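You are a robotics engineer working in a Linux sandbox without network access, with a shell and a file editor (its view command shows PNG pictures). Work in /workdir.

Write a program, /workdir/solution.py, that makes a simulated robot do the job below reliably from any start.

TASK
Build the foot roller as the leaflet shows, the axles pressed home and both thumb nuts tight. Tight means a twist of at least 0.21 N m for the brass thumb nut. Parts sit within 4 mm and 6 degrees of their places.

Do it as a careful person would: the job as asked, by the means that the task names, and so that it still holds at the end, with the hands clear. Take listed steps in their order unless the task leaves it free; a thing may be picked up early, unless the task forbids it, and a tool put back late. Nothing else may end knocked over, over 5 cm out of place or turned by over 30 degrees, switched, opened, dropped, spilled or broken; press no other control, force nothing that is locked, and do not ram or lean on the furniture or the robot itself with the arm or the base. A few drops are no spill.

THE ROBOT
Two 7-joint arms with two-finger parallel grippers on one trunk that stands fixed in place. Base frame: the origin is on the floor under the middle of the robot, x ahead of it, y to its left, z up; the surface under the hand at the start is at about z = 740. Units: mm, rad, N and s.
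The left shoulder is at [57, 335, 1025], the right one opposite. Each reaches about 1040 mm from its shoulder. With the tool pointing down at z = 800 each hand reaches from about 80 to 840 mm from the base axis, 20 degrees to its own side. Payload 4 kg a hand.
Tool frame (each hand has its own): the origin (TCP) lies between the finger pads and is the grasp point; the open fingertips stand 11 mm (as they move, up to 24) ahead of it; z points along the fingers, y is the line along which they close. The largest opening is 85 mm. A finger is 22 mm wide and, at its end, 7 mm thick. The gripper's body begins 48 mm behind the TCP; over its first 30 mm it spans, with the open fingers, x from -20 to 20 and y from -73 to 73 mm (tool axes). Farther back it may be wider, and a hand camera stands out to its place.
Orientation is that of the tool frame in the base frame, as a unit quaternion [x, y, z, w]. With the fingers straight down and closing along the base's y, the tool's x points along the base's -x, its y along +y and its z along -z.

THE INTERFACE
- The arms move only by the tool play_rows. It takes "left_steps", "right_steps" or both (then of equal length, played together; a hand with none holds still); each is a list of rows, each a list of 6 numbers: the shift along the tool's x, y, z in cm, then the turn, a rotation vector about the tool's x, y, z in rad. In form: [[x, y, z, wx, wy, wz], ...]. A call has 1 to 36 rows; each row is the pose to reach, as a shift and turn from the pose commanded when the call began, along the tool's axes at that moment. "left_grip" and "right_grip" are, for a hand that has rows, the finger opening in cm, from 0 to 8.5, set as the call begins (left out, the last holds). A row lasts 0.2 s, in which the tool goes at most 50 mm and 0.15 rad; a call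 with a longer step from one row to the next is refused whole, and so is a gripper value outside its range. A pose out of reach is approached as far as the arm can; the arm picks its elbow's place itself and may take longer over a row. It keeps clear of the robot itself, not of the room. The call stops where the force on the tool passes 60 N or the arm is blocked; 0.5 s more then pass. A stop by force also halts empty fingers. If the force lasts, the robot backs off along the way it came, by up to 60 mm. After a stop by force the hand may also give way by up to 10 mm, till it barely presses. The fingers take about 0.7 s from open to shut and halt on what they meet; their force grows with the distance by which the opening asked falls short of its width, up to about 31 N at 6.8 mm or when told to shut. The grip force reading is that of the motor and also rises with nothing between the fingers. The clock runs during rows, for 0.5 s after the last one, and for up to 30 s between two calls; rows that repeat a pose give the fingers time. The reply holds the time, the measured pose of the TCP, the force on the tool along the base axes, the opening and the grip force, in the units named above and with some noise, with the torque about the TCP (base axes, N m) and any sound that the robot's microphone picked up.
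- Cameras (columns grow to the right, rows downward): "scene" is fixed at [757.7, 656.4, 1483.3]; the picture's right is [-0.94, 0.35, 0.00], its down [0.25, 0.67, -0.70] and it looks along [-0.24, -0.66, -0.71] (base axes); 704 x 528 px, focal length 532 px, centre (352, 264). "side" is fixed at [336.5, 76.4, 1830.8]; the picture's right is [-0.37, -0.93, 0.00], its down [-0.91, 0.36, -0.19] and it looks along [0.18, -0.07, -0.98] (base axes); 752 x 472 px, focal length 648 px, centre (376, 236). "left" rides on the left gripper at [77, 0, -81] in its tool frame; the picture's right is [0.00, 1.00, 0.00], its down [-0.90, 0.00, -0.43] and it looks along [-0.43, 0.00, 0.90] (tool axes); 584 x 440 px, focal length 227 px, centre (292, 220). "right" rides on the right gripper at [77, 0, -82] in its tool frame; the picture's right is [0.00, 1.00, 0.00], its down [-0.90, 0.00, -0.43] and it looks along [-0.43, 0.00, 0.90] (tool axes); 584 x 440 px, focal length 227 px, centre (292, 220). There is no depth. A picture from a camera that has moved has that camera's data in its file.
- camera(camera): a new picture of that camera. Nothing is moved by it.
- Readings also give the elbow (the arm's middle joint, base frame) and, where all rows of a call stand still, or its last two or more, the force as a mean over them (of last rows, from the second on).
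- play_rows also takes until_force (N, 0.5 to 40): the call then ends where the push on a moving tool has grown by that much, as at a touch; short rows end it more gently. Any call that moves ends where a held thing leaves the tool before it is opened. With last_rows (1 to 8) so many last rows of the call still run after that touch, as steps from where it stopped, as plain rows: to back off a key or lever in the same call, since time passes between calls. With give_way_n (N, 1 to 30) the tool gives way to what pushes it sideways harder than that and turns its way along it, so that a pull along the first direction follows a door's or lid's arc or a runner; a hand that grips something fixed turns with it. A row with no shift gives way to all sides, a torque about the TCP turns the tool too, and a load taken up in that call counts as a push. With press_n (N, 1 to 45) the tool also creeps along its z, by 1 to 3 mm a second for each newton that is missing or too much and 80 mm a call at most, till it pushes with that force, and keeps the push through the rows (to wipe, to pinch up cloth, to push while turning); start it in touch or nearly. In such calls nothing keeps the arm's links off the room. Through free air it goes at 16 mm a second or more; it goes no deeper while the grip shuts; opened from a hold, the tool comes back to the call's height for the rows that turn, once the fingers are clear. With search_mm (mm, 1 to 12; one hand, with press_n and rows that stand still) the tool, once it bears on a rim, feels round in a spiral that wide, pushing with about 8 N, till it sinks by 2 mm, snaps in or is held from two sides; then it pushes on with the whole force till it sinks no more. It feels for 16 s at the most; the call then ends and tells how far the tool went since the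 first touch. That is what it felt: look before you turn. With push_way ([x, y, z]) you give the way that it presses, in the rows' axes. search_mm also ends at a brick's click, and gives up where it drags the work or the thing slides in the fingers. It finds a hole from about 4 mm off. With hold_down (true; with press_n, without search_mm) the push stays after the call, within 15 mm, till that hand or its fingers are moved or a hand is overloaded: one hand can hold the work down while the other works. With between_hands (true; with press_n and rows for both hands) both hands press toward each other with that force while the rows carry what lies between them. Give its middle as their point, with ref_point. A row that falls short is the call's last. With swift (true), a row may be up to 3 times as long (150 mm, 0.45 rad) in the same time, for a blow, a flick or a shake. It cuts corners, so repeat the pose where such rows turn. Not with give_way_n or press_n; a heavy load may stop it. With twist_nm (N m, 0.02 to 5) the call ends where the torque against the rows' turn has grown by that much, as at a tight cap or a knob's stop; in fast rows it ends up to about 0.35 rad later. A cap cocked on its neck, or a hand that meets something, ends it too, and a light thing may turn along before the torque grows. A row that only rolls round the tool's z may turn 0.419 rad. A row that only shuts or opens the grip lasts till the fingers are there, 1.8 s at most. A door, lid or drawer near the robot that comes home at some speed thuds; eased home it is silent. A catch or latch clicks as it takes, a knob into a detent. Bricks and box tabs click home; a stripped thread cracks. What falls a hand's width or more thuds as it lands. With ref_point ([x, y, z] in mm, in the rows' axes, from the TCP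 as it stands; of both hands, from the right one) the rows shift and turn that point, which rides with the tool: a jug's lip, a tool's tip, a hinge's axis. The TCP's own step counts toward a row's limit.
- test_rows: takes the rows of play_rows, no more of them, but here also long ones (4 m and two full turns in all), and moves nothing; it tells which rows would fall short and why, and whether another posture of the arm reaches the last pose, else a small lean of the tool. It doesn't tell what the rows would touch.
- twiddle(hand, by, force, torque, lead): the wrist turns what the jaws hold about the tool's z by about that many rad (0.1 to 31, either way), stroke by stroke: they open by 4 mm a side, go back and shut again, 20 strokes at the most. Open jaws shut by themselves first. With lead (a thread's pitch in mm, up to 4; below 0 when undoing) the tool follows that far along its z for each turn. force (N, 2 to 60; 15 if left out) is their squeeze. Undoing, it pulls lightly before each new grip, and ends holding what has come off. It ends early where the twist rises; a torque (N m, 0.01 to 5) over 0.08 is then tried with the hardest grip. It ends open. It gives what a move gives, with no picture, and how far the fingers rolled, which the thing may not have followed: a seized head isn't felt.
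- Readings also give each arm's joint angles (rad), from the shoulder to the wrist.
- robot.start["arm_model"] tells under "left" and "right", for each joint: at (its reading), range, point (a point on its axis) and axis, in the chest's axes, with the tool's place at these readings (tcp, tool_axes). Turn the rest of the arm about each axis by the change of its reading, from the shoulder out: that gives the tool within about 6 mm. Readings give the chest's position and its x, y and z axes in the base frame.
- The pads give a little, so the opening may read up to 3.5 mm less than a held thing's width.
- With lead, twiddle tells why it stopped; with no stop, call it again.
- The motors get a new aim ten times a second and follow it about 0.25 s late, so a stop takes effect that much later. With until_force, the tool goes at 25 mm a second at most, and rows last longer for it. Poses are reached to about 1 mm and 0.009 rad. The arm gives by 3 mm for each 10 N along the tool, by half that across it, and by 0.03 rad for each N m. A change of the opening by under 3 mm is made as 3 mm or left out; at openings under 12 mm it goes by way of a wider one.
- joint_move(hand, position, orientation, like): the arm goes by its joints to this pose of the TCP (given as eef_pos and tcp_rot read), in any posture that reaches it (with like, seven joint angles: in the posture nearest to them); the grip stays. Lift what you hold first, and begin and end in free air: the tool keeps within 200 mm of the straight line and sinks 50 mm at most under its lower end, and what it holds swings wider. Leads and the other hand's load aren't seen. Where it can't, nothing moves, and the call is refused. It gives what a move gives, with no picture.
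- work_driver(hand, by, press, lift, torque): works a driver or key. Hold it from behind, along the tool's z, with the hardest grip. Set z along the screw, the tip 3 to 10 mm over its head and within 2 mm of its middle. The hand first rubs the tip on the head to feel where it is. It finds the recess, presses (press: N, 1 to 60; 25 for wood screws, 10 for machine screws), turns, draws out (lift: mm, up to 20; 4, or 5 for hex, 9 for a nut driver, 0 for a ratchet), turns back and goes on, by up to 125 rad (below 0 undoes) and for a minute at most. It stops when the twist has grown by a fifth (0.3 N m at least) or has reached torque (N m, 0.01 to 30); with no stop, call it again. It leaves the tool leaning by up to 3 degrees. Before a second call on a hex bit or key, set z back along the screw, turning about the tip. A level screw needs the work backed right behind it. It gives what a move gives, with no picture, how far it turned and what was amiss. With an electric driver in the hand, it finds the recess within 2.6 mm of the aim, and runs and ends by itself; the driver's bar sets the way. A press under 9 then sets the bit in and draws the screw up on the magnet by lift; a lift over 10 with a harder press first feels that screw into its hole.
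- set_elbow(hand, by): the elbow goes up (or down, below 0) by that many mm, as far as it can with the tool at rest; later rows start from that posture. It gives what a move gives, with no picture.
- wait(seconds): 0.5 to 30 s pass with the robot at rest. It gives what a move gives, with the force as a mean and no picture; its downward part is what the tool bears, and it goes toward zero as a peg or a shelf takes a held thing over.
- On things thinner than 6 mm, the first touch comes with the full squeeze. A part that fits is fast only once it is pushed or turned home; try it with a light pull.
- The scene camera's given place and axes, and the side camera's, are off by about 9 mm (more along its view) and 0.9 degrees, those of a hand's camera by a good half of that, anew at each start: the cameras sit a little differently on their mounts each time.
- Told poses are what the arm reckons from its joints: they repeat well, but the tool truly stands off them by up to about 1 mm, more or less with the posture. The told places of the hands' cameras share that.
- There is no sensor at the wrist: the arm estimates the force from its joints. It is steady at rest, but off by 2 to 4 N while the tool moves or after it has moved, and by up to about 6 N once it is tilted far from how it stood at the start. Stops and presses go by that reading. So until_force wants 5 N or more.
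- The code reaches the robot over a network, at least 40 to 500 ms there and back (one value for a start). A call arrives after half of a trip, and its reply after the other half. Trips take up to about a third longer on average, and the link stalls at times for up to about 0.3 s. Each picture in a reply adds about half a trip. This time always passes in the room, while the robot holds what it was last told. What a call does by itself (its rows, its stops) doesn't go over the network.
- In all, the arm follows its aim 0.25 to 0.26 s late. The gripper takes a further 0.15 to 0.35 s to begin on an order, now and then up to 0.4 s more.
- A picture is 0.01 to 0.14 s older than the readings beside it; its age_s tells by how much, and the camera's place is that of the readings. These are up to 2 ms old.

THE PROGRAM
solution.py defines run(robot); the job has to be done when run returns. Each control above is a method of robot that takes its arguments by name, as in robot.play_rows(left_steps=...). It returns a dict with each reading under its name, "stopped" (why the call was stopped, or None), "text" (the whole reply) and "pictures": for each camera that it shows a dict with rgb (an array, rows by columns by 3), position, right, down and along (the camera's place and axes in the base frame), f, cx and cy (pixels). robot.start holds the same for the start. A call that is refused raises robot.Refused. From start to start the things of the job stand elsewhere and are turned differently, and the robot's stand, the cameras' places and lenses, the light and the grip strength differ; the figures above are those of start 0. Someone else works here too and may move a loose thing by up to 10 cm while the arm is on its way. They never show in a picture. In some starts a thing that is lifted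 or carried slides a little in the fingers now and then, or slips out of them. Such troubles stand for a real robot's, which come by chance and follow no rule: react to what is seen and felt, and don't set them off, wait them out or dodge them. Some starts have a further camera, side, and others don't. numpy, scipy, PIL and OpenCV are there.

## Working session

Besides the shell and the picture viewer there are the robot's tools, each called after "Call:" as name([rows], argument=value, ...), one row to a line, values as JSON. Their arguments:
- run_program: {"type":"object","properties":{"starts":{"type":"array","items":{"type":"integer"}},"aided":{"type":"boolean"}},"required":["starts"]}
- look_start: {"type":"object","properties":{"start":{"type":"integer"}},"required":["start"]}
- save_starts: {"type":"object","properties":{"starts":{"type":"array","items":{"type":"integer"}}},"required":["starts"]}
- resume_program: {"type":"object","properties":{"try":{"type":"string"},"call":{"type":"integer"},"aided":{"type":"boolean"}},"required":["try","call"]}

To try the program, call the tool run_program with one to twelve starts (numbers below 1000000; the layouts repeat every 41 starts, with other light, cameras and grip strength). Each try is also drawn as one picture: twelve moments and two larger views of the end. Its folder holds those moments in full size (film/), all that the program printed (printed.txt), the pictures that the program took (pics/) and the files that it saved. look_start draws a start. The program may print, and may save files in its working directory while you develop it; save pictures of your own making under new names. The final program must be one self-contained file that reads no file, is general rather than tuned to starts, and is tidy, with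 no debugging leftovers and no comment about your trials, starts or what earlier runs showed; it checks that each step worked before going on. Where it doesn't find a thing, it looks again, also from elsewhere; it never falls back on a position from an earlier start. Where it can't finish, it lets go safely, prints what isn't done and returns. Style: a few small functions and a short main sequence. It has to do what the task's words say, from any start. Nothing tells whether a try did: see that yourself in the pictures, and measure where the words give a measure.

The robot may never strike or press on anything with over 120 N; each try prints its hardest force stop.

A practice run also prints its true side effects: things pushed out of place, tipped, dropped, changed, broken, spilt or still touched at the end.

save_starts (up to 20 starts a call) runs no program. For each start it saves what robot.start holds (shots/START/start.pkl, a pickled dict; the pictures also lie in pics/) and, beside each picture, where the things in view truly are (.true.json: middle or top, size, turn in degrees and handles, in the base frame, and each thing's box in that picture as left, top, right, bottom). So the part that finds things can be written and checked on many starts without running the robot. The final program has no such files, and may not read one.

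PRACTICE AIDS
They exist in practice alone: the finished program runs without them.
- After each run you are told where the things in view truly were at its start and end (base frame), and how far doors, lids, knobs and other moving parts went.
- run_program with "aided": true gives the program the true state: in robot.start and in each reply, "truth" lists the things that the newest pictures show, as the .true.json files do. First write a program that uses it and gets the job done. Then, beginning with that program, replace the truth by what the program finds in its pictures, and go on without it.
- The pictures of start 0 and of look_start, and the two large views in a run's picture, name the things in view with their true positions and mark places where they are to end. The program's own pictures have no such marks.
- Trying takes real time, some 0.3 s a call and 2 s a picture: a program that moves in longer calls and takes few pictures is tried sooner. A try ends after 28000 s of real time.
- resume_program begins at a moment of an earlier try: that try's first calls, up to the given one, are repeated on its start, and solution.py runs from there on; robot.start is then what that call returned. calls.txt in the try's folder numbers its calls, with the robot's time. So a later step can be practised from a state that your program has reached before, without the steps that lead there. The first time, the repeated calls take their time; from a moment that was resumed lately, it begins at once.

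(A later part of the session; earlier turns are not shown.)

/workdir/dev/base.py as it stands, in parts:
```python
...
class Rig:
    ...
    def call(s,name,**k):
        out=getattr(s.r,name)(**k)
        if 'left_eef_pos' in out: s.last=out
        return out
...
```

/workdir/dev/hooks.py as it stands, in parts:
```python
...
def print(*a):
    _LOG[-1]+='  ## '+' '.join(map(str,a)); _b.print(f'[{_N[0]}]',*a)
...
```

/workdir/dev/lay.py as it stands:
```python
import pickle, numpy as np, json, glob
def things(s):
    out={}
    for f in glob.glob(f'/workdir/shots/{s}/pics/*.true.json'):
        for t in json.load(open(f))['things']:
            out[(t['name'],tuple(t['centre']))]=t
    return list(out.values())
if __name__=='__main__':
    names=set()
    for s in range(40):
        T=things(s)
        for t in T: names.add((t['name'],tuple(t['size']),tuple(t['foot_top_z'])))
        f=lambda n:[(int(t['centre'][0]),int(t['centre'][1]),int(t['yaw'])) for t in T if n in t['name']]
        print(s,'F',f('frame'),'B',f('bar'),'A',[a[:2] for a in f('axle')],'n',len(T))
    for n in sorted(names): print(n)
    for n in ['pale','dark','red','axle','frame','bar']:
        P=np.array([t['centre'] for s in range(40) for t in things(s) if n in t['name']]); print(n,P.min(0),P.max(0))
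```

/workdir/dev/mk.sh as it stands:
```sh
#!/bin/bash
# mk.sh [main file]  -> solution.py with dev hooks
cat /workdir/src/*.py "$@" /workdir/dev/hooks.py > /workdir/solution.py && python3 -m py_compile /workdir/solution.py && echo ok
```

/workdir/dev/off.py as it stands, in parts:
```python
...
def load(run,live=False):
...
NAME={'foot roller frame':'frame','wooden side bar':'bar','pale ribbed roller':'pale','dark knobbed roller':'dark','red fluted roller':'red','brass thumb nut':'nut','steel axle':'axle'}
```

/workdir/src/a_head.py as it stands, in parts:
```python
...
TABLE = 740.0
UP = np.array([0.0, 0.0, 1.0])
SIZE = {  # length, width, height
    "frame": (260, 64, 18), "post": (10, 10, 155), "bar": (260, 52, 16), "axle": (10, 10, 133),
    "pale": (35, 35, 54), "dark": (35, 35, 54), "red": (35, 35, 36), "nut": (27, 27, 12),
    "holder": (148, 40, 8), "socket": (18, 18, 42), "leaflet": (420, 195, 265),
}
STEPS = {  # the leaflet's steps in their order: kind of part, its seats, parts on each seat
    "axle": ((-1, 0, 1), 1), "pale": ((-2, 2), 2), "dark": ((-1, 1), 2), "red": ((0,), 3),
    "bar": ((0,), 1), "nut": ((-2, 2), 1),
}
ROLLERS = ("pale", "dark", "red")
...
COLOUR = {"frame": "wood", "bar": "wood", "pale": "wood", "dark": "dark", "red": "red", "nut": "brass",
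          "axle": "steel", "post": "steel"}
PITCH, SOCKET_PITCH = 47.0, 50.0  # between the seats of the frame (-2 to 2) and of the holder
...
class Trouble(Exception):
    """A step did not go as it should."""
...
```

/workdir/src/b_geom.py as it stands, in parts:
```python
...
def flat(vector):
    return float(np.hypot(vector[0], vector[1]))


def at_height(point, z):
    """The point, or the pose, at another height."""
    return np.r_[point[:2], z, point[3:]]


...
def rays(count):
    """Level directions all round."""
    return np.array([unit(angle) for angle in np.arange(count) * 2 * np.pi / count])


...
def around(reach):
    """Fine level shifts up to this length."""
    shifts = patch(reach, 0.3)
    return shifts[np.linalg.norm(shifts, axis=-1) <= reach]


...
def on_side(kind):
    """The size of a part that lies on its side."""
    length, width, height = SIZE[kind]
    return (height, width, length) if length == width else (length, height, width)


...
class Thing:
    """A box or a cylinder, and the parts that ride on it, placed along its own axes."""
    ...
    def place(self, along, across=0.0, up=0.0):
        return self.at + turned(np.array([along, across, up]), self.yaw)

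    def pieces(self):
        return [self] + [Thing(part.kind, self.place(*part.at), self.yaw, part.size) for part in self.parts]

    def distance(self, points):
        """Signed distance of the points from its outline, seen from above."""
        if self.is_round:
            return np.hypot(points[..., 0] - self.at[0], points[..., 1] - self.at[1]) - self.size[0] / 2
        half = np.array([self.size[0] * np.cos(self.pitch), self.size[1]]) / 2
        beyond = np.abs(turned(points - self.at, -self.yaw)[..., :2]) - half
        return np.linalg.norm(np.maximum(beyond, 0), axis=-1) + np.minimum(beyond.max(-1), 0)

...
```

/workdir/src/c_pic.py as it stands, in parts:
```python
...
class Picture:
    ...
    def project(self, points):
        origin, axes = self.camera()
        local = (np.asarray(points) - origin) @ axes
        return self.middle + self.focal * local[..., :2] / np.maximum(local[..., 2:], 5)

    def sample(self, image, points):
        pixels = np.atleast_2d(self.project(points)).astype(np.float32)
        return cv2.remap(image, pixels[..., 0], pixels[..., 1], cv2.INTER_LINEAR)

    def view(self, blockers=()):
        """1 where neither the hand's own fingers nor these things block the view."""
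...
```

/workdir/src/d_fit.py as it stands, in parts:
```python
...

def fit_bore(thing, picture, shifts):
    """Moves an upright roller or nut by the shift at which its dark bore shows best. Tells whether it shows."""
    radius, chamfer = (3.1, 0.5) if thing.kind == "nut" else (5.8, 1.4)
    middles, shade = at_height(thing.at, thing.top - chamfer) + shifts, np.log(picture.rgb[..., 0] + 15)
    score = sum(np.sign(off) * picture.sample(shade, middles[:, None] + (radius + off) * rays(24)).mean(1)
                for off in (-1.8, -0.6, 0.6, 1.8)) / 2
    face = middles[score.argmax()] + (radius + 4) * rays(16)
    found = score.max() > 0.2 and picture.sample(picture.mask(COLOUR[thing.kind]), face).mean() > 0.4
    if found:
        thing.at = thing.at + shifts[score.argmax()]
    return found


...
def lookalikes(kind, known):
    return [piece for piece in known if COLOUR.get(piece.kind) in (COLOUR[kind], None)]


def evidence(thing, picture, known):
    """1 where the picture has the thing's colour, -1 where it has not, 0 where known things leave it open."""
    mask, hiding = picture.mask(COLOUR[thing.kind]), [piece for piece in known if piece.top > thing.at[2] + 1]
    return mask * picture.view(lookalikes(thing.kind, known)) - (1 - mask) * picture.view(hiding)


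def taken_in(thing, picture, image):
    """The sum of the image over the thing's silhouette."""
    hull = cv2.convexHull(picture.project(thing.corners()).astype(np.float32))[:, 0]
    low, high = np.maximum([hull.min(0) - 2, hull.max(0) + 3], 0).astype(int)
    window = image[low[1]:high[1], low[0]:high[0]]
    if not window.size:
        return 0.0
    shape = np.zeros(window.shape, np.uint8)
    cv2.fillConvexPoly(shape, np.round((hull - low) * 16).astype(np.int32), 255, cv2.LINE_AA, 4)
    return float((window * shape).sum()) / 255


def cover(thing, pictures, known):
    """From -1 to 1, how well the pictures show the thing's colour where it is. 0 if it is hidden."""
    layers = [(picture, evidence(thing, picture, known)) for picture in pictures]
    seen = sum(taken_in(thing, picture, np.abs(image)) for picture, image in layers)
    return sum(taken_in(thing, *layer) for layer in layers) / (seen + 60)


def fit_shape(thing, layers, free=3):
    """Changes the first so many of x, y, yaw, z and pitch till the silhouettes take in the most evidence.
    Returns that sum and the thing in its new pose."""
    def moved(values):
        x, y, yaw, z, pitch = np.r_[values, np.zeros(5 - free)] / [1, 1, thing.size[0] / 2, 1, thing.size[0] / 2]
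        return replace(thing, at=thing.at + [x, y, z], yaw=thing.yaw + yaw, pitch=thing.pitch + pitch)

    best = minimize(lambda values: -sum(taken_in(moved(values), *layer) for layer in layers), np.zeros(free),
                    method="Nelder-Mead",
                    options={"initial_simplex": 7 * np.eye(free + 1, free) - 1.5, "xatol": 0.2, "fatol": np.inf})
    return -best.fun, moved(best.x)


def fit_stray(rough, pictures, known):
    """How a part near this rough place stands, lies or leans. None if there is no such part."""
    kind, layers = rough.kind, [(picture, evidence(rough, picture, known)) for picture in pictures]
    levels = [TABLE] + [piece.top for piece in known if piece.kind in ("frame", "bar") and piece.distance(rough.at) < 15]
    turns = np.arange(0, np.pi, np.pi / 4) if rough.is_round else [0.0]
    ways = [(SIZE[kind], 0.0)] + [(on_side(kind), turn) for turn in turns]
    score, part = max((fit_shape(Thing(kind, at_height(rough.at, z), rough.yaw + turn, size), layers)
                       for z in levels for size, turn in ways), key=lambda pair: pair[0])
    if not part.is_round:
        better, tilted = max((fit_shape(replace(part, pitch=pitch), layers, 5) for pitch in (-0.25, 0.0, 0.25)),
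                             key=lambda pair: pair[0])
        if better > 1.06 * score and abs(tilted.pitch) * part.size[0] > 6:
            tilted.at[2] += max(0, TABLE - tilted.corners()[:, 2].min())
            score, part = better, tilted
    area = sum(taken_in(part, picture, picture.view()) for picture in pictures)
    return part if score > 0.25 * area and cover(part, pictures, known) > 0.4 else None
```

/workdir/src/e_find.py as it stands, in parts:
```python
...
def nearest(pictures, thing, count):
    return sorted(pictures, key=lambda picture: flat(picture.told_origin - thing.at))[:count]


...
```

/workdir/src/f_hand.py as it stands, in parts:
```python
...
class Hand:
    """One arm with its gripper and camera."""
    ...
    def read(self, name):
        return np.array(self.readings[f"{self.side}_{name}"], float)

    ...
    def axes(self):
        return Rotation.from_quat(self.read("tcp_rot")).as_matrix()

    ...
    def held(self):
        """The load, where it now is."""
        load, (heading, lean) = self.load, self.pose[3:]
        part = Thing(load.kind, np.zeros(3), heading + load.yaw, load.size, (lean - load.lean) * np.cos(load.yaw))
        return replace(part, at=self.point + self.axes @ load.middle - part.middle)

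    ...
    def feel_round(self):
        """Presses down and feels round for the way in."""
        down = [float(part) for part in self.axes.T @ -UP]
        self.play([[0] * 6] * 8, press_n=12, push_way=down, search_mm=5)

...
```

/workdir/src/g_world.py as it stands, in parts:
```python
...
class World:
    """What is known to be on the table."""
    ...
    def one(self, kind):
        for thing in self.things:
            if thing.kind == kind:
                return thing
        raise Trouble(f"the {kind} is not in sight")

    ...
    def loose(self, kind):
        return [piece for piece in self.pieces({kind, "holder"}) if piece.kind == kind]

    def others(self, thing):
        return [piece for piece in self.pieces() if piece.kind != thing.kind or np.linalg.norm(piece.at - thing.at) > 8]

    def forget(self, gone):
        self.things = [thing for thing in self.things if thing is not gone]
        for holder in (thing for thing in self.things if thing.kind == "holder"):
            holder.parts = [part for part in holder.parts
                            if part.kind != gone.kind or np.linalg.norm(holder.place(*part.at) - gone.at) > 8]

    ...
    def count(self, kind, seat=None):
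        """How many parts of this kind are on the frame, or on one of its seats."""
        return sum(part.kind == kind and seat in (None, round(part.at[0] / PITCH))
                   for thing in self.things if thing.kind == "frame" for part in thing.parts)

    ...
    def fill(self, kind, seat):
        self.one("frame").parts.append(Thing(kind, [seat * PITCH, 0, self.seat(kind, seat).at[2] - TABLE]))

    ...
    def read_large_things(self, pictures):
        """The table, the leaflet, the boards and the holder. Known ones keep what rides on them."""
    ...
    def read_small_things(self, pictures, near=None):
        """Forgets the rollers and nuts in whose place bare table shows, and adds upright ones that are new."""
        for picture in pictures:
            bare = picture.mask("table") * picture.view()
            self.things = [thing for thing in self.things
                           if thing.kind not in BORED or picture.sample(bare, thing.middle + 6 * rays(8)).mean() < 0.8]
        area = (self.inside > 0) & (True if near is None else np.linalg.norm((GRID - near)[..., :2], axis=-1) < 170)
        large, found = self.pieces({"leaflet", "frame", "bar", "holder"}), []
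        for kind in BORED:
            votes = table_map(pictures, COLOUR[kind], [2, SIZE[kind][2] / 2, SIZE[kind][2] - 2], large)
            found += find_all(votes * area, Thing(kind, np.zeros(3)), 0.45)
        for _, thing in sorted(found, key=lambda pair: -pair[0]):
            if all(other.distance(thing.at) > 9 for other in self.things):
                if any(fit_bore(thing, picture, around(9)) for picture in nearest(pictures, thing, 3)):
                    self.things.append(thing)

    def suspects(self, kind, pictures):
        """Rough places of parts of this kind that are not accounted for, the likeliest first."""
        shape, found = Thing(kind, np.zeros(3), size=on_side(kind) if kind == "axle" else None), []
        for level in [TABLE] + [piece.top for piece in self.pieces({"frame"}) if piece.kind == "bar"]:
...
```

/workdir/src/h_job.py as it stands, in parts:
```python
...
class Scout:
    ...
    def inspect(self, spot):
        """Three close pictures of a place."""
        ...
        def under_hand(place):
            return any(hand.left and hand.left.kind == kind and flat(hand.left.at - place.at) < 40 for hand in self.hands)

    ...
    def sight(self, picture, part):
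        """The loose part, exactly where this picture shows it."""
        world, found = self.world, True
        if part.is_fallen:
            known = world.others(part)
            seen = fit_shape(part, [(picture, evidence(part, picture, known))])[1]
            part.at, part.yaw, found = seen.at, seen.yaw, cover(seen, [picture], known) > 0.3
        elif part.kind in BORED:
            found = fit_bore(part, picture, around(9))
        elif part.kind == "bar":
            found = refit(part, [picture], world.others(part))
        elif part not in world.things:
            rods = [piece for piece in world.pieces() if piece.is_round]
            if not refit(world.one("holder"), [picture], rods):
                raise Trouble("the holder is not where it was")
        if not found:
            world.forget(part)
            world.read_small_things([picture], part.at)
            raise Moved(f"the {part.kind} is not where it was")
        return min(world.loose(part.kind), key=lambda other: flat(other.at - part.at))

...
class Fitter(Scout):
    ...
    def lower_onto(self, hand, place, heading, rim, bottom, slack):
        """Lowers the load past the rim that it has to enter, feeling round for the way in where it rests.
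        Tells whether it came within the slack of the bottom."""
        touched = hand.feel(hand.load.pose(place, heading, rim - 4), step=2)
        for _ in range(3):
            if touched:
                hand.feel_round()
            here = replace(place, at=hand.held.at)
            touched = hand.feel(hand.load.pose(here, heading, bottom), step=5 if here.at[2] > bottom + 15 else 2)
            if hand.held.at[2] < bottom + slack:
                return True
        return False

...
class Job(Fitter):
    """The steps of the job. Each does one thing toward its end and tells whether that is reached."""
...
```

```bash
cd /workdir && cat > dev/t16.py <<'E'
import sys; sys.path.insert(0,'/workdir/dev')
from off import *
import collections
def groups(P):
    G=[];i=0
    while i<len(P):
        tag=P[i].tag.split('/')
        n=8 if tag[1]=='overlook' else 3 if tag[1]=='inspect' else 1
        if n>1 or tag[0]=='pick' and P[i].tcp[2]>920: G.append(P[i:i+n])
        i+=n
    return G
def bore_score(thing,picture,shifts):
    radius, chamfer = (3.1, 0.5) if thing.kind == "nut" else (5.8, 1.4)
    middles, shade = at_height(thing.at, thing.top - chamfer) + shifts, np.log(picture.rgb[..., 0] + 15)
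    score = sum(np.sign(off) * picture.sample(shade, middles[:, None] + (radius + off) * rays(24)).mean(1) for off in (-1.8, -0.6, 0.6, 1.8)) / 2
    return score.max()
S=collections.defaultdict(list)
for run in sys.argv[1:]:
    P,m=load(run,True)
    for G in groups(P):
        T={(t['name'],*t['centre']):t for p in G for t in p.truth}.values()
        known=[Thing(NAME[t['name']],[*t['centre'][:2],t['centre'][2]-SIZE[NAME[t['name']]][2]/2 if 'frame' not in t['name'] else TABLE],np.radians(t['yaw'])) for t in T]
        for t,k in zip(T,known):
            if k.kind in ROLLERS and t['centre'][2]<770:
                pics=nearest(G,k,3); oth=[o for o in known if o is not k and np.linalg.norm(o.at-k.at)>8]
                if len(G)<8 and flat(pics[0].tcp-k.at)>170: continue
                k.at[2]=TABLE
                L=[(p,evidence(k,p,oth)) for p in pics]
                up=fit_shape(k,L,2)[0]; ly=max(fit_shape(Thing(k.kind,k.at,a,on_side(k.kind)),L)[0] for a in np.arange(4)*np.pi/4)
                if up>20: S[k.kind,len(G),t['tilt']>45].append((ly/up,max(bore_score(k,p,around(9)) for p in pics)))
for k in sorted(S):
    a=np.array(S[k]); print(k,len(a),'ratio',np.percentile(a[:,0],[0,50,95,100]),'bore',np.percentile(a[:,1],[0,5,50,100]))
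E
OMP_NUM_THREADS=1 timeout 570 python3 dev/t16.py 014_start0 014_start1 014_start6
```

```text
('dark', 1, False) 41 ratio [0.19 0.64 1.02 1.11] bore [0.14 0.21 0.85 1.28]
('dark', 1, True) 7 ratio [1.11 1.35 1.62 1.62] bore [0.11 0.11 0.14 0.22]
('dark', 3, False) 15 ratio [0.26 0.7  0.83 0.84] bore [0.64 0.67 1.02 1.24]
('dark', 3, True) 1 ratio [1.63 1.63 1.63 1.63] bore [0.14 0.14 0.14 0.14]
('dark', 8, False) 49 ratio [0.24 0.46 0.9  1.04] bore [0.48 0.55 0.99 1.2 ]
('dark', 8, True) 9 ratio [1.03 1.38 1.89 1.91] bore [0.09 0.09 0.1  0.38]
('pale', 1, False) 22 ratio [0.29 0.63 0.93 1.15] bore [0.58 0.63 0.85 1.2 ]
('pale', 3, False) 5 ratio [0.54 0.63 0.82 0.86] bore [0.7  0.79 1.2  1.28]
('pale', 8, False) 17 ratio [0.32 0.52 0.85 0.85] bore [0.46 0.47 0.88 1.18]
('red', 1, False) 16 ratio [0.82 0.91 1.05 1.09] bore [0.38 0.5  0.71 0.96]
('red', 3, False) 16 ratio [0.82 0.89 0.94 0.94] bore [0.52 0.57 1.   1.07]
('red', 8, False) 54 ratio [0.74 0.84 0.9  0.91] bore [0.62 0.66 0.76 1.04]
```

```bash
cd /workdir && python3 - <<'E'
import re
def sub(f,a,b):
    s=open(f).read(); assert s.count(a)==1,(f,a,s.count(a)); open(f,'w').write(s.replace(a,b))
d='src/d_fit.py'; g='src/g_world.py'; h='src/h_job.py'
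sub(d,"def fit_bore(thing, picture, shifts):","def fit_bore(thing, picture, shifts, least=0.2):")
sub(d,"found = score.max() > 0.2 and","found = score.max() > least and")
sub(d,'''    layers = [(picture, evidence(thing, picture, known)) for picture in pictures]
    seen = sum(taken_in(thing, picture, np.abs(image)) for picture, image in layers)
    return sum(taken_in(thing, *layer) for layer in layers) / (seen + 60)
''','''    core = replace(thing, at=thing.at + 2 * UP, inset=4)
    layers = [(picture, evidence(thing, picture, known)) for picture in pictures]
    seen = sum(taken_in(core, picture, np.abs(image)) for picture, image in layers)
    return sum(taken_in(core, *layer) for layer in layers) / (seen + 60)
''')
E
git -C /workdir status 2>/dev/null | head -1; grep -n "inset" src/*.py
```

```text
src/d_fit.py:121:    core = replace(thing, at=thing.at + 2 * UP, inset=4)
```

```bash
cd /workdir && cat > dev/ed.py <<'E'
def sub(f,a,b):
    import glob
    f=glob.glob(f'/workdir/src/{f}_*.py')[0] if len(f)==1 else f
    s=open(f).read(); assert s.count(a)==1,(f,a,s.count(a)); open(f,'w').write(s.replace(a,b))
E
python3 - <<'E'
import sys; sys.path.insert(0,'/workdir/dev')
from ed import sub
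sub('d','''    core = replace(thing, at=thing.at + 2 * UP, inset=4)
    layers = [(picture, evidence(thing, picture, known)) for picture in pictures]
    seen = sum(taken_in(core, picture, np.abs(image)) for picture, image in layers)
    return sum(taken_in(core, *layer) for layer in layers) / (seen + 60)
''','''    layers = evidence(thing, pictures, known)
    return taken_in(thing, layers, 0.85) / (taken_in(thing, [(picture, abs(image)) for picture, image in layers], 0.85) + 60)
''')
sub('d','''def evidence(thing, picture, known):
    """1 where the picture has the thing's colour, -1 where it has not, 0 where known things leave it open."""
    mask, hiding = picture.mask(COLOUR[thing.kind]), [piece for piece in known if piece.top > thing.at[2] + 1]
    return mask * picture.view(lookalikes(thing.kind, known)) - (1 - mask) * picture.view(hiding)


def taken_in(thing, picture, image):
    """The sum of the image over the thing's silhouette."""
    hull = cv2.convexHull(picture.project(thing.corners()).astype(np.float32))[:, 0]
    low, high = np.maximum([hull.min(0) - 2, hull.max(0) + 3], 0).astype(int)
    window = image[low[1]:high[1], low[0]:high[0]]
    if not window.size:
        return 0.0
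    shape = np.zeros(window.shape, np.uint8)
    cv2.fillConvexPoly(shape, np.round((hull - low) * 16).astype(np.int32), 255, cv2.LINE_AA, 4)
    return float((window * shape).sum()) / 255
''','''def evidence(thing, pictures, known):
    """Each picture with an image that is 1 where it has the thing's colour, -1 where it has not,
    and 0 where known things leave that open."""
    stuff, alike = COLOUR[thing.kind], lookalikes(thing.kind, known)
    hiding = [piece for piece in known if piece.top > thing.at[2] + 1]
    return [(picture, picture.mask(stuff) * picture.view(alike) - (1 - picture.mask(stuff)) * picture.view(hiding))
            for picture in pictures]


def taken_in(thing, layers, scale=1.0):
    """The sum of the pictures' images over the thing's silhouettes."""
    corners, total = scale * thing.corners() + (1 - scale) * thing.middle, 0.0
    for picture, image in layers:
        hull = cv2.convexHull(picture.project(corners).astype(np.float32))[:, 0]
        low, high = np.maximum([hull.min(0) - 2, hull.max(0) + 3], 0).astype(int)
        window = image[low[1]:high[1], low[0]:high[0]]
        if window.size:
            shape = np.zeros(window.shape, np.uint8)
            cv2.fillConvexPoly(shape, np.round((hull - low) * 16).astype(np.int32), 255, cv2.LINE_AA, 4)
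            total += float((window * shape).sum()) / 255
    return total
''')
sub('d','''    best = minimize(lambda values: -sum(taken_in(moved(values), *layer) for layer in layers), np.zeros(free),
                    method="Nelder-Mead",
''','''    best = minimize(lambda values: -taken_in(moved(values), layers), np.zeros(free), method="Nelder-Mead",
''')
sub('d','''def fit_stray(rough, pictures, known):
    """How a part near this rough place stands, lies or leans. None if there is no such part."""
    kind, layers = rough.kind, [(picture, evidence(rough, picture, known)) for picture in pictures]
''','''def looks_fallen(thing, pictures, known):
    """Whether a roller or nut that seems to stand has rather the silhouettes of a lying one."""
    layers = evidence(thing, pictures, known)
    lying = max(fit_shape(Thing(thing.kind, thing.at, turn, on_side(thing.kind)), layers)[0] for turn in (0, 1, 2))
    return lying > 1.15 * fit_shape(thing, layers, 2)[0] + 20


def fit_stray(rough, pictures, known):
    """How a part near this rough place stands, lies or leans. None if there is no such part."""
    kind, layers = rough.kind, evidence(rough, pictures, known)
''')
sub('d','''    area = sum(taken_in(part, picture, picture.view()) for picture in pictures)
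''','''    area = taken_in(part, [(picture, picture.view()) for picture in pictures])
''')
sub('h','''fit_shape(part, [(picture, evidence(part, picture, known))])[1]''','''fit_shape(part, evidence(part, [picture], known))[1]''')
sub('g','''        for _, thing in sorted(found, key=lambda pair: -pair[0]):
            if all(other.distance(thing.at) > 9 for other in self.things):
                if any(fit_bore(thing, picture, around(9)) for picture in nearest(pictures, thing, 3)):
                    self.things.append(thing)
''','''        for _, thing in sorted(found, key=lambda pair: -pair[0]):
            if all(other.distance(thing.at) > 9 for other in self.things):
                if any(fit_bore(thing, picture, around(9), 0.4) for picture in nearest(pictures, thing, 3)):
                    self.things.append(thing)
        for _, thing in found:
            if thing in self.things and looks_fallen(thing, nearest(pictures, thing, 3), self.others(thing)):
                self.forget(thing)
''')
sub('h','''        for _ in range(3):
            if touched:
                hand.feel_round()
''','''        for _ in range(3):
            if touched and hand.held.at[2] < rim - 35:
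                break
            if touched:
                hand.feel_round()
''')
E
cat > dev/t17.py <<'E'
import sys; sys.path.insert(0,'/workdir/dev')
from off import *
import collections
exec(open('dev/t16.py').read().split('S=collections')[0].split('import collections')[1])
# nut bore scores in surveys, and cover of seats (present / absent) in inspect pictures
for run in ('014_start0','014_start1','014_start6'):
    P,m=load(run,True); G=groups(P); w=World(); w.read_large_things(G[0]); w.read_small_things(G[0])
    print(run,collections.Counter(t.kind for t in w.things))
    print(' nuts',[[round(float(max(bore_score(n,p,around(9)) for p in nearest(g,n,3))),2) for n in w.loose('nut')] for g in G if len(g)==8])
    for g in G:
        if len(g)==3:
            T={(t['name'],*t['centre']):t for p in g for t in p.truth}.values()
            f=[t for t in T if 'frame' in t['name']]
            if not f: continue
            fr=Thing('frame',[*f[0]['centre'][:2],TABLE],np.radians(f[0]['yaw']),parts=[Thing('post',[s*PITCH,0,0]) for s in(-2,2)])
            known=fr.pieces()+[Thing(NAME[t['name']],[*t['centre'][:2],t['centre'][2]-SIZE[NAME[t['name']]][2]/2],np.radians(t['yaw'])) for t in T if 'frame' not in t['name']]
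            out=[]
            for s in(-2,2):
                for z in(758,812):
                    pl=Thing('pale',at_height(fr.place(s*PITCH),z))
                    if flat(g[0].tcp+g[2].tcp-2*pl.at)>120: continue
                    oth=[k for k in known if k.kind!='pale' or flat(k.at-pl.at)>8 or k.at[2]<z-8]
                    out.append((s,z,len(known)-len(oth),round(cover(pl,g,oth),2)))
            if out: print('  ',g[0].index,out)
E
OMP_NUM_THREADS=1 python3 dev/t17.py
```

```text
014_start0 Counter({'pale': 4, 'dark': 4, 'red': 3, 'nut': 2, 'leaflet': 1, 'bar': 1, 'frame': 1, 'holder': 1})
 nuts [[1.11, 0.88], [1.26, 1.24], [0.85, 0.97], [1.14, 1.0], [1.23, 1.27], [0.9, 1.01], [1.29, 1.0]]
   48 [(-2, 758, 1, 0.24), (-2, 812, 0, -0.94)]
   133 [(-2, 758, 2, 0.3), (-2, 812, 1, 0.95)]
014_start1 Counter({'pale': 4, 'dark': 4, 'red': 3, 'leaflet': 1, 'bar': 1, 'frame': 1, 'holder': 1, 'nut': 1})
 nuts [[0.86], [1.08], [0.84]]
014_start6 Counter({'pale': 4, 'dark': 4, 'red': 3, 'nut': 2, 'leaflet': 1, 'bar': 1, 'frame': 1, 'holder': 1})
 nuts [[0.8, 0.76], [0.86, 0.87], [0.83, 0.88], [0.77, 0.69], [0.89, 0.87], [0.63, 0.86], [0.75, 0.76], [0.81, 0.89], [0.82, 1.27]]
```

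```bash
cd /workdir && cat >> dev/off.py <<'E'
def groups(P):
    G=[];i=0
    while i<len(P):
        tag=P[i].tag.split('/')
        n=8 if tag[1]=='overlook' else 3 if tag[1]=='inspect' else 1
        if n>1: G.append(P[i:i+n])
        i+=n
    return G
def true_things(g):
    out=[]
    for t in {(t['name'],*np.round(np.array(t['centre'])/6)):t for p in g for t in p.truth}.values():
        k=NAME[t['name']]; c=t['centre']
        th=Thing(k,[*c[:2],TABLE if k=='frame' else c[2]-SIZE[k][2]/2],np.radians(t['yaw']))
        if k=='frame': th.parts=[Thing('post',[s*PITCH,0,0]) for s in(-2,2)]
        if t['tilt']>45: th.size=on_side(k); th.at[2]=c[2]-th.size[2]/2
        th.raw=t
        if all(o.kind!=k or np.linalg.norm(o.at-th.at)>8 for o in out): out.append(th)
    return out
E
cat > dev/t17.py <<'E'
import sys; sys.path.insert(0,'/workdir/dev')
from off import *
import collections, off
P,m=load('014_start1',True); G=groups(P); w=World(); w.read_large_things(G[0])
lf=off.looks_fallen
def lf2(t,p,k):
    r=lf(t,p,k)
    if r: print('fallen?',t.kind,t.at)
    return r
off.looks_fallen=lf2
w.read_small_things(G[0]); print([n.at for n in w.loose('nut')],[(s.at) for s in w.suspects('nut',G[0])])
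S=collections.defaultdict(list)
for run in ('014_start0','014_start1','014_start6'):
    P,m=load(run,True); G=groups(P)
    for g in G:
        if len(g)==8:
            T=true_things(g); fr=[t for t in T if t.kind=='frame'][0]; known=[q for t in T for q in t.pieces()]
            for kind in ROLLERS:
              for s in STEPS[kind][0]:
                for n in range(STEPS[kind][1]):
                    z=758+n*SIZE[kind][2]
                    pl=Thing(kind,at_height(fr.place(s*PITCH),z))
                    on=[k for k in known if k.kind==kind and flat(k.at-pl.at)<8]
                    if len(on) not in(n,n+1): continue
                    S[kind,n,len(on)>n].append(round(cover(pl,g,[k for k in known if k not in on or k.at[2]<z-8]),2))
for k in sorted(S): print(k,min(S[k]),max(S[k]),len(S[k]))
E
OMP_NUM_THREADS=1 python3 dev/t17.py
```

```text
fallen? nut [825.6  12.3 740. ]
[array([ 566.1, -205.2,  740. ])] [array([825.,  12., 740.])]
('dark', 0, False) -0.97 0.25 29
('dark', 1, True) 0.93 0.95 9
('pale', 0, False) -0.76 -0.52 6
('pale', 0, True) 0.67 0.81 5
('pale', 1, False) -0.95 -0.94 5
('pale', 1, True) 0.86 0.97 27
('red', 0, False) -0.99 -0.74 18
('red', 2, True) 0.93 0.93 1
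```

```bash
cd /workdir && python3 - <<'E'
import sys; sys.path.insert(0,'/workdir/dev')
from ed import sub
sub('g','''            if thing in self.things and looks_fallen(thing, nearest(pictures, thing, 3), self.others(thing)):
                self.forget(thing)
''','''            if thing.kind in ROLLERS and thing in self.things:
                if looks_fallen(thing, nearest(pictures, thing, 3), self.others(thing)):
                    self.forget(thing)
''')
sub('d','"""Whether a roller or nut that seems','"""Whether a roller that seems')
sub('h','''            if kind != "axle" and under_hand(place) and cover(place, self.inspect(place.at), world.pieces()) > 0.7:
                self.fill(kind, seat, kind != "nut")
''','''            if kind != "axle" and under_hand(place):
                if cover(place, pictures + self.inspect(place.at), world.pieces()) > 0.55:
                    self.fill(kind, seat, kind != "nut")
''')
sub('h','''        if not (entered or snapped):
''','''        if kind in ROLLERS and not entered and abs(hand.held.at[2] - place.top) < 6:
            world.fill(kind, seat)
            raise Trouble(f"the {kind} rests on one that was not counted")
        if not (entered or snapped):
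''')
sub('h','if troubles > 8:','if troubles > 9:')
E
cat > dev/inject.py <<'E'

# ======== practice only: lets go of some parts on the way, to exercise the recovery
ODDS=dict(axle=.5,pale=.25,dark=.25,red=.3,bar=.5,nut=.5); CHECK_NUT=True
_st={}; _play=Hand.play
def _play2(self,rows,grip=None,**o):
    import inspect
    if 'rng' not in _st:
        _st['rng']=np.random.default_rng(int(np.asarray(self.robot.start['pictures']['scene']['rgb']).sum()))
        _st['at']={k:(_st['rng'].integers(len(STEPS[k][0])*STEPS[k][1]) if _st['rng'].random()<v else -1) for k,v in ODDS.items()}
    fs=[f.function for f in inspect.stack(0)[1:8]]
    if self.load and fs[:5]==['glide','move','go','travel','mount'] and flat(self.axes@np.array(rows[-1][:3]))>5:
        k=self.load.kind; _st['at'][k]-=1
        if _st['at'][k]==-1:
            n=_st['rng'].integers(1,len(rows)-1); w=self.opening
            _play(self,rows[:n]); print('PRACTICE DROP',k,self.held.at.round())
            step=np.array(rows[1])-rows[0]; step[2]=min(step[2],0); step[3:]=0
            load,left=self.load,self.held; self.load=None
            _play(self,[step*.02,step*.1,step*.4,step*.7],grip=w+8); self.left=left
            raise Trouble(f"the {k} slipped out of the {self.side} hand")
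    return _play(self,rows,grip,**o)
Hand.play=_play2
_tighten=Job.tighten
def _tighten2(self,seat):
    _tighten(self,seat)
    if CHECK_NUT and len(self.slack)==1:
        hand=[h for h in self.hands if not h.parked][0]
        r=hand.call("twiddle",hand=hand.side,by=-.6,lead=-1.0,torque=.22); print('UNDO',r['stopped'],r.get('fingers rolled'),r.get('strokes'))
Job.tighten=_tighten2
E
bash dev/mk.sh dev/inject.py; OMP_NUM_THREADS=1 timeout 200 python3 dev/mock.py --short 0 1
```

```text
ok
0 cpu6 sim880 n242   
1 cpu5 sim963 n275 la~0.75!2.2 DRAG132 DOWN ln?2.5 DOWN  
```

Call:
run_program(starts=[2,3,4,5,6,7,8,9,10,11,12,13], aided=true)

```text
start 2: the program ran to its end; ended at 1273 s after 784 calls; force stops 0; side effects: none; picture: runs/015_start2/film.png
truly, at the start (base frame, mm): foot roller frame middle [692.0, -220.0, 817.0], turned -166.0 degrees; wooden side bar middle [434.0, 28.0, 748.0], turned -100.0 degrees; pale ribbed roller middle [524.0, 151.0, 767.0], turned -40.0 degrees; pale ribbed roller middle [607.0, -18.0, 767.0], turned 97.0 degrees; pale ribbed roller middle [609.0, 247.0, 767.0], turned -144.0 degrees; pale ribbed roller middle [529.0, 81.0, 767.0], turned -95.0 degrees; dark knobbed roller middle [501.0, 368.0, 767.0], turned 160.0 degrees; dark knobbed roller middle [517.0, -60.0, 767.0], turned -35.0 degrees; dark knobbed roller middle [547.0, 271.0, 767.0], turned 84.0 degrees; dark knobbed roller middle [641.0, 181.0, 767.0], turned 107.0 degrees; red fluted roller middle [602.0, -539.0, 758.0], turned -137.0 degrees; red fluted roller middle [461.0, -467.0, 758.0], turned -172.0 degrees; red fluted roller middle [409.0, -330.0, 758.0], turned -2.0 degrees; steel axle middle [650.0, -313.0, 812.0],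 turned 176.0 degrees; steel axle middle [646.0, -363.0, 812.0], turned 176.0 degrees; steel axle middle [642.0, -412.0, 812.0], turned 176.0 degrees
truly, at the end (base frame, mm): foot roller frame middle [626.0, -238.0, 817.0], turned -165.0 degrees; wooden side bar middle [553.0, -146.0, 755.0], turned -142.0 degrees; pale ribbed roller middle [535.0, -262.0, 839.0], turned -105.0 degrees; pale ribbed roller middle [535.0, -262.0, 785.0], turned 87.0 degrees; pale ribbed roller middle [718.0, -214.0, 785.0], turned -176.0 degrees; pale ribbed roller middle [717.0, -213.0, 839.0], turned -12.0 degrees; dark knobbed roller middle [671.0, -226.0, 839.0], turned 104.0 degrees; dark knobbed roller middle [581.0, -249.0, 785.0], turned -65.0 degrees; dark knobbed roller middle [672.0, -226.0, 785.0], turned 32.0 degrees; dark knobbed roller middle [581.0, -250.0, 839.0], turned 123.0 degrees; red fluted roller middle [626.0, -237.0, 776.0], turned -100.0 degrees; red fluted roller middle [626.0, -237.0, 812.0], turned -134.0 degrees; red fluted roller middle [627.0, -238.0, 847.0], turned 10.0 degrees; steel axle middle [672.0, -226.0, 813.0], turned -177.0 degrees; steel axle middle [626.0, -238.0, 813.0], turned -172.0 degrees; steel axle middle [581.0, -249.0, 813.0], turned -166.0 degrees
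[128] Trouble: the pale slipped out of the right hand.
[292] Trouble: the dark has shifted in the fingers.
[347] Trouble: the dark has shifted in the fingers.
[403] Trouble: the dark has shifted in the fingers.
[551] PRACTICE DROP bar [ 555. -139.  853.]
[552] Trouble: the bar slipped out of the right hand.
[585] Trouble: the bar is not where it was.
[608] Trouble: the bar is not where it was.
[631] Trouble: the bar is not where it was.
[661] Trouble: the bar is not where it was.
[684] Trouble: the bar is not where it was.
[706] Trouble: the bar is not where it was.
[738] Trouble: the bar is not where it was.
[761] Trouble: the bar is not where it was.
[782] Trouble: the bar is not where it was.
[782] Stopped after too many attempts. Not done: bar on seat 0 is missing; nut on seat -2 is missing; nut on seat 2 is missing.

start 3: the program ran to its end; ended at 1268 s after 480 calls; force stops 0; side effects: none; picture: runs/015_start3/film.png
truly, at the start (base frame, mm): foot roller frame middle [572.0, 29.0, 817.0], turned -96.0 degrees; wooden side bar middle [449.0, 55.0, 748.0], turned -88.0 degrees; pale ribbed roller middle [466.0, 245.0, 767.0], turned 5.0 degrees; pale ribbed roller middle [556.0, 461.0, 767.0], turned -159.0 degrees; pale ribbed roller middle [564.0, 256.0, 767.0], turned -92.0 degrees; pale ribbed roller middle [468.0, 313.0, 767.0], turned 89.0 degrees; dark knobbed roller middle [548.0, 351.0, 767.0], turned 107.0 degrees; dark knobbed roller middle [685.0, 210.0, 767.0], turned 118.0 degrees; dark knobbed roller middle [674.0, 103.0, 767.0], turned -165.0 degrees; dark knobbed roller middle [455.0, 494.0, 767.0], turned -18.0 degrees; red fluted roller middle [452.0, -163.0, 758.0], turned 135.0 degrees; red fluted roller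 middle [729.0, -57.0, 758.0], turned 15.0 degrees; red fluted roller middle [552.0, -201.0, 758.0], turned 57.0 degrees; steel axle middle [705.0, -185.0, 812.0], turned -175.0 degrees; steel axle middle [710.0, -235.0, 812.0], turned -175.0 degrees; steel axle middle [714.0, -285.0, 812.0], turned -175.0 degrees
truly, at the end (base frame, mm): foot roller frame middle [541.0, 42.0, 817.0], turned -126.0 degrees; wooden side bar middle [541.0, 42.0, 875.0], turned -126.0 degrees; pale ribbed roller middle [485.0, -34.0, 785.0], turned -30.0 degrees; pale ribbed roller middle [596.0, 118.0, 785.0], turned 78.0 degrees; pale ribbed roller middle [485.0, -34.0, 839.0], turned -162.0 degrees; pale ribbed roller middle [596.0, 119.0, 839.0], turned 11.0 degrees; dark knobbed roller middle [513.0, 4.0, 839.0], turned -2.0 degrees; dark knobbed roller middle [568.0, 80.0, 785.0], turned 15.0 degrees; dark knobbed roller middle [513.0, 4.0, 785.0], turned 92.0 degrees; dark knobbed roller middle [569.0, 81.0, 839.0], turned -137.0 degrees; red fluted roller middle [541.0, 43.0, 847.0], turned -7.0 degrees; red fluted roller middle [541.0, 42.0, 812.0], turned 46.0 degrees; red fluted roller middle [541.0, 42.0, 776.0], turned 79.0 degrees; steel axle middle [513.0, 4.0, 813.0], turned -159.0 degrees; steel axle middle [568.0, 80.0, 813.0], turned -161.0 degrees; steel axle middle [541.0, 42.0, 813.0], turned -175.0 degrees
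[251] PRACTICE DROP red [508. -71. 916.]
[252] Trouble: the red slipped out of the left hand.
[409] Trouble: the nut does not show on its seat.
[445] nut the twist at the wrist rose to the torque asked for 3.6061725035291374 
[448] Trouble: the frame is not where it was.
[477] nut the twist at the wrist rose to the torque asked for 2.9061725035292056 
[478] UNDO None -0.593 1
[478] The foot roller is built.

start 4: the program ran to its end; ended at 461 s after 307 calls; force stops 8, the hardest at 76 N; side effects: none; picture: runs/015_start4/film.png
truly, at the start (base frame, mm): foot roller frame middle [573.0, -46.0, 817.0], turned -76.0 degrees; wooden side bar middle [435.0, 88.0, 748.0], turned -105.0 degrees; pale ribbed roller middle [521.0, 362.0, 767.0], turned -57.0 degrees; pale ribbed roller middle [671.0, 128.0, 767.0], turned -73.0 degrees; pale ribbed roller middle [566.0, 257.0, 767.0], turned 3.0 degrees; pale ribbed roller middle [509.0, 510.0, 767.0], turned -50.0 degrees; dark knobbed roller middle [703.0, 65.0, 767.0], turned -179.0 degrees; dark knobbed roller middle [390.0, 331.0, 767.0], turned -131.0 degrees; dark knobbed roller middle [447.0, 450.0, 767.0], turned -23.0 degrees; dark knobbed roller middle [589.0, 197.0, 767.0], turned -110.0 degrees; red fluted roller middle [549.0, -244.0, 758.0], turned 41.0 degrees; red fluted roller middle [423.0, -281.0, 758.0], turned 160.0 degrees; red fluted roller middle [423.0, -114.0, 758.0], turned 131.0 degrees; steel axle middle [669.0, -182.0, 812.0], turned -180.0 degrees; steel axle middle [669.0, -232.0, 812.0], turned -180.0 degrees; steel axle middle [670.0, -282.0, 812.0], turned -180.0 degrees
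truly, at the end (base frame, mm): foot roller frame middle [575.0, -46.0, 817.0], turned -76.0 degrees; wooden side bar middle [435.0, 88.0, 748.0], turned -105.0 degrees; pale ribbed roller middle [521.0, 362.0, 767.0], turned -57.0 degrees; pale ribbed roller middle [671.0, 128.0, 767.0], turned -73.0 degrees; pale ribbed roller middle [566.0, 257.0, 767.0], turned 3.0 degrees; pale ribbed roller middle [509.0, 510.0, 767.0], turned -50.0 degrees; dark knobbed roller middle [703.0, 65.0, 767.0], turned -179.0 degrees; dark knobbed roller middle [390.0, 331.0, 767.0], turned -131.0 degrees; dark knobbed roller middle [447.0, 450.0, 767.0], turned -23.0 degrees; dark knobbed roller middle [589.0, 197.0, 767.0], turned -110.0 degrees; red fluted roller middle [549.0, -244.0, 758.0], turned 41.0 degrees; red fluted roller middle [423.0, -281.0, 758.0], turned 160.0 degrees; red fluted roller middle [423.0, -114.0, 758.0], turned 131.0 degrees; steel axle middle [586.0, -91.0, 813.0], turned -124.0 degrees; steel axle middle [592.0, -66.0, 824.0], turned -160.0 degrees; steel axle middle [575.0, -46.0, 813.0], turned -158.0 degrees
[81] PRACTICE DROP axle [592. -67. 899.]
[82] Trouble: the axle slipped out of the right hand.
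[127] Trouble: the right hand was stopped in row 14 (right hand): the force on the tool passed its limit at 66 N (the readings are from after the stop); the commanded pose is now the measured one.
[149] Trouble: the right hand was stopped in row 11 (right hand): the force on the tool passed its limit at 75 N (the readings are from after the stop); the commanded pose is now the measured one.
[171] Trouble: the right hand was stopped in row 9 (right hand): the arm was blocked; the commanded pose is now the measured one.
[191] Trouble: the right hand was stopped in row 13 (right hand): the force on the tool passed its limit at 70 N (the readings are from after the stop); the commanded pose is now the measured one.
[213] Trouble: the right hand was stopped in row 10 (right hand): the force on the tool passed its limit at 67 N (the readings are from after the stop); the commanded pose is now the measured one.
[236] Trouble: the right hand was stopped in row 13 (right hand): the force on the tool passed its limit at 69 N (the readings are from after the stop); the commanded pose is now the measured one.
[258] Trouble: the right hand was stopped in row 10 (right hand): the force on the tool passed its limit at 61 N (the readings are from after the stop); the commanded pose is now the measured one.
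[279] Trouble: the right hand was stopped in row 11 (right hand): the force on the tool passed its limit at 72 N (the readings are from after the stop); the commanded pose is now the measured one.
[305] Trouble: the right hand was stopped in row 11 (right hand): the force on the tool passed its limit at 76 N (the readings are from after the stop); the commanded pose is now the measured one.
[305] Stopped after too many attempts. Not done: axle on seat 1 is missing; pale on seat -2 is missing; pale on seat 2 is missing; dark on seat -1 is missing; dark on seat 1 is missing; red on seat 0 is missing; bar on seat 0 is missing; nut on seat -2 is missing; nut on seat 2 is missing.

start 5: the program ran to its end; ended at 1186 s after 608 calls; force stops 0; side effects: none; picture: runs/015_start5/film.png
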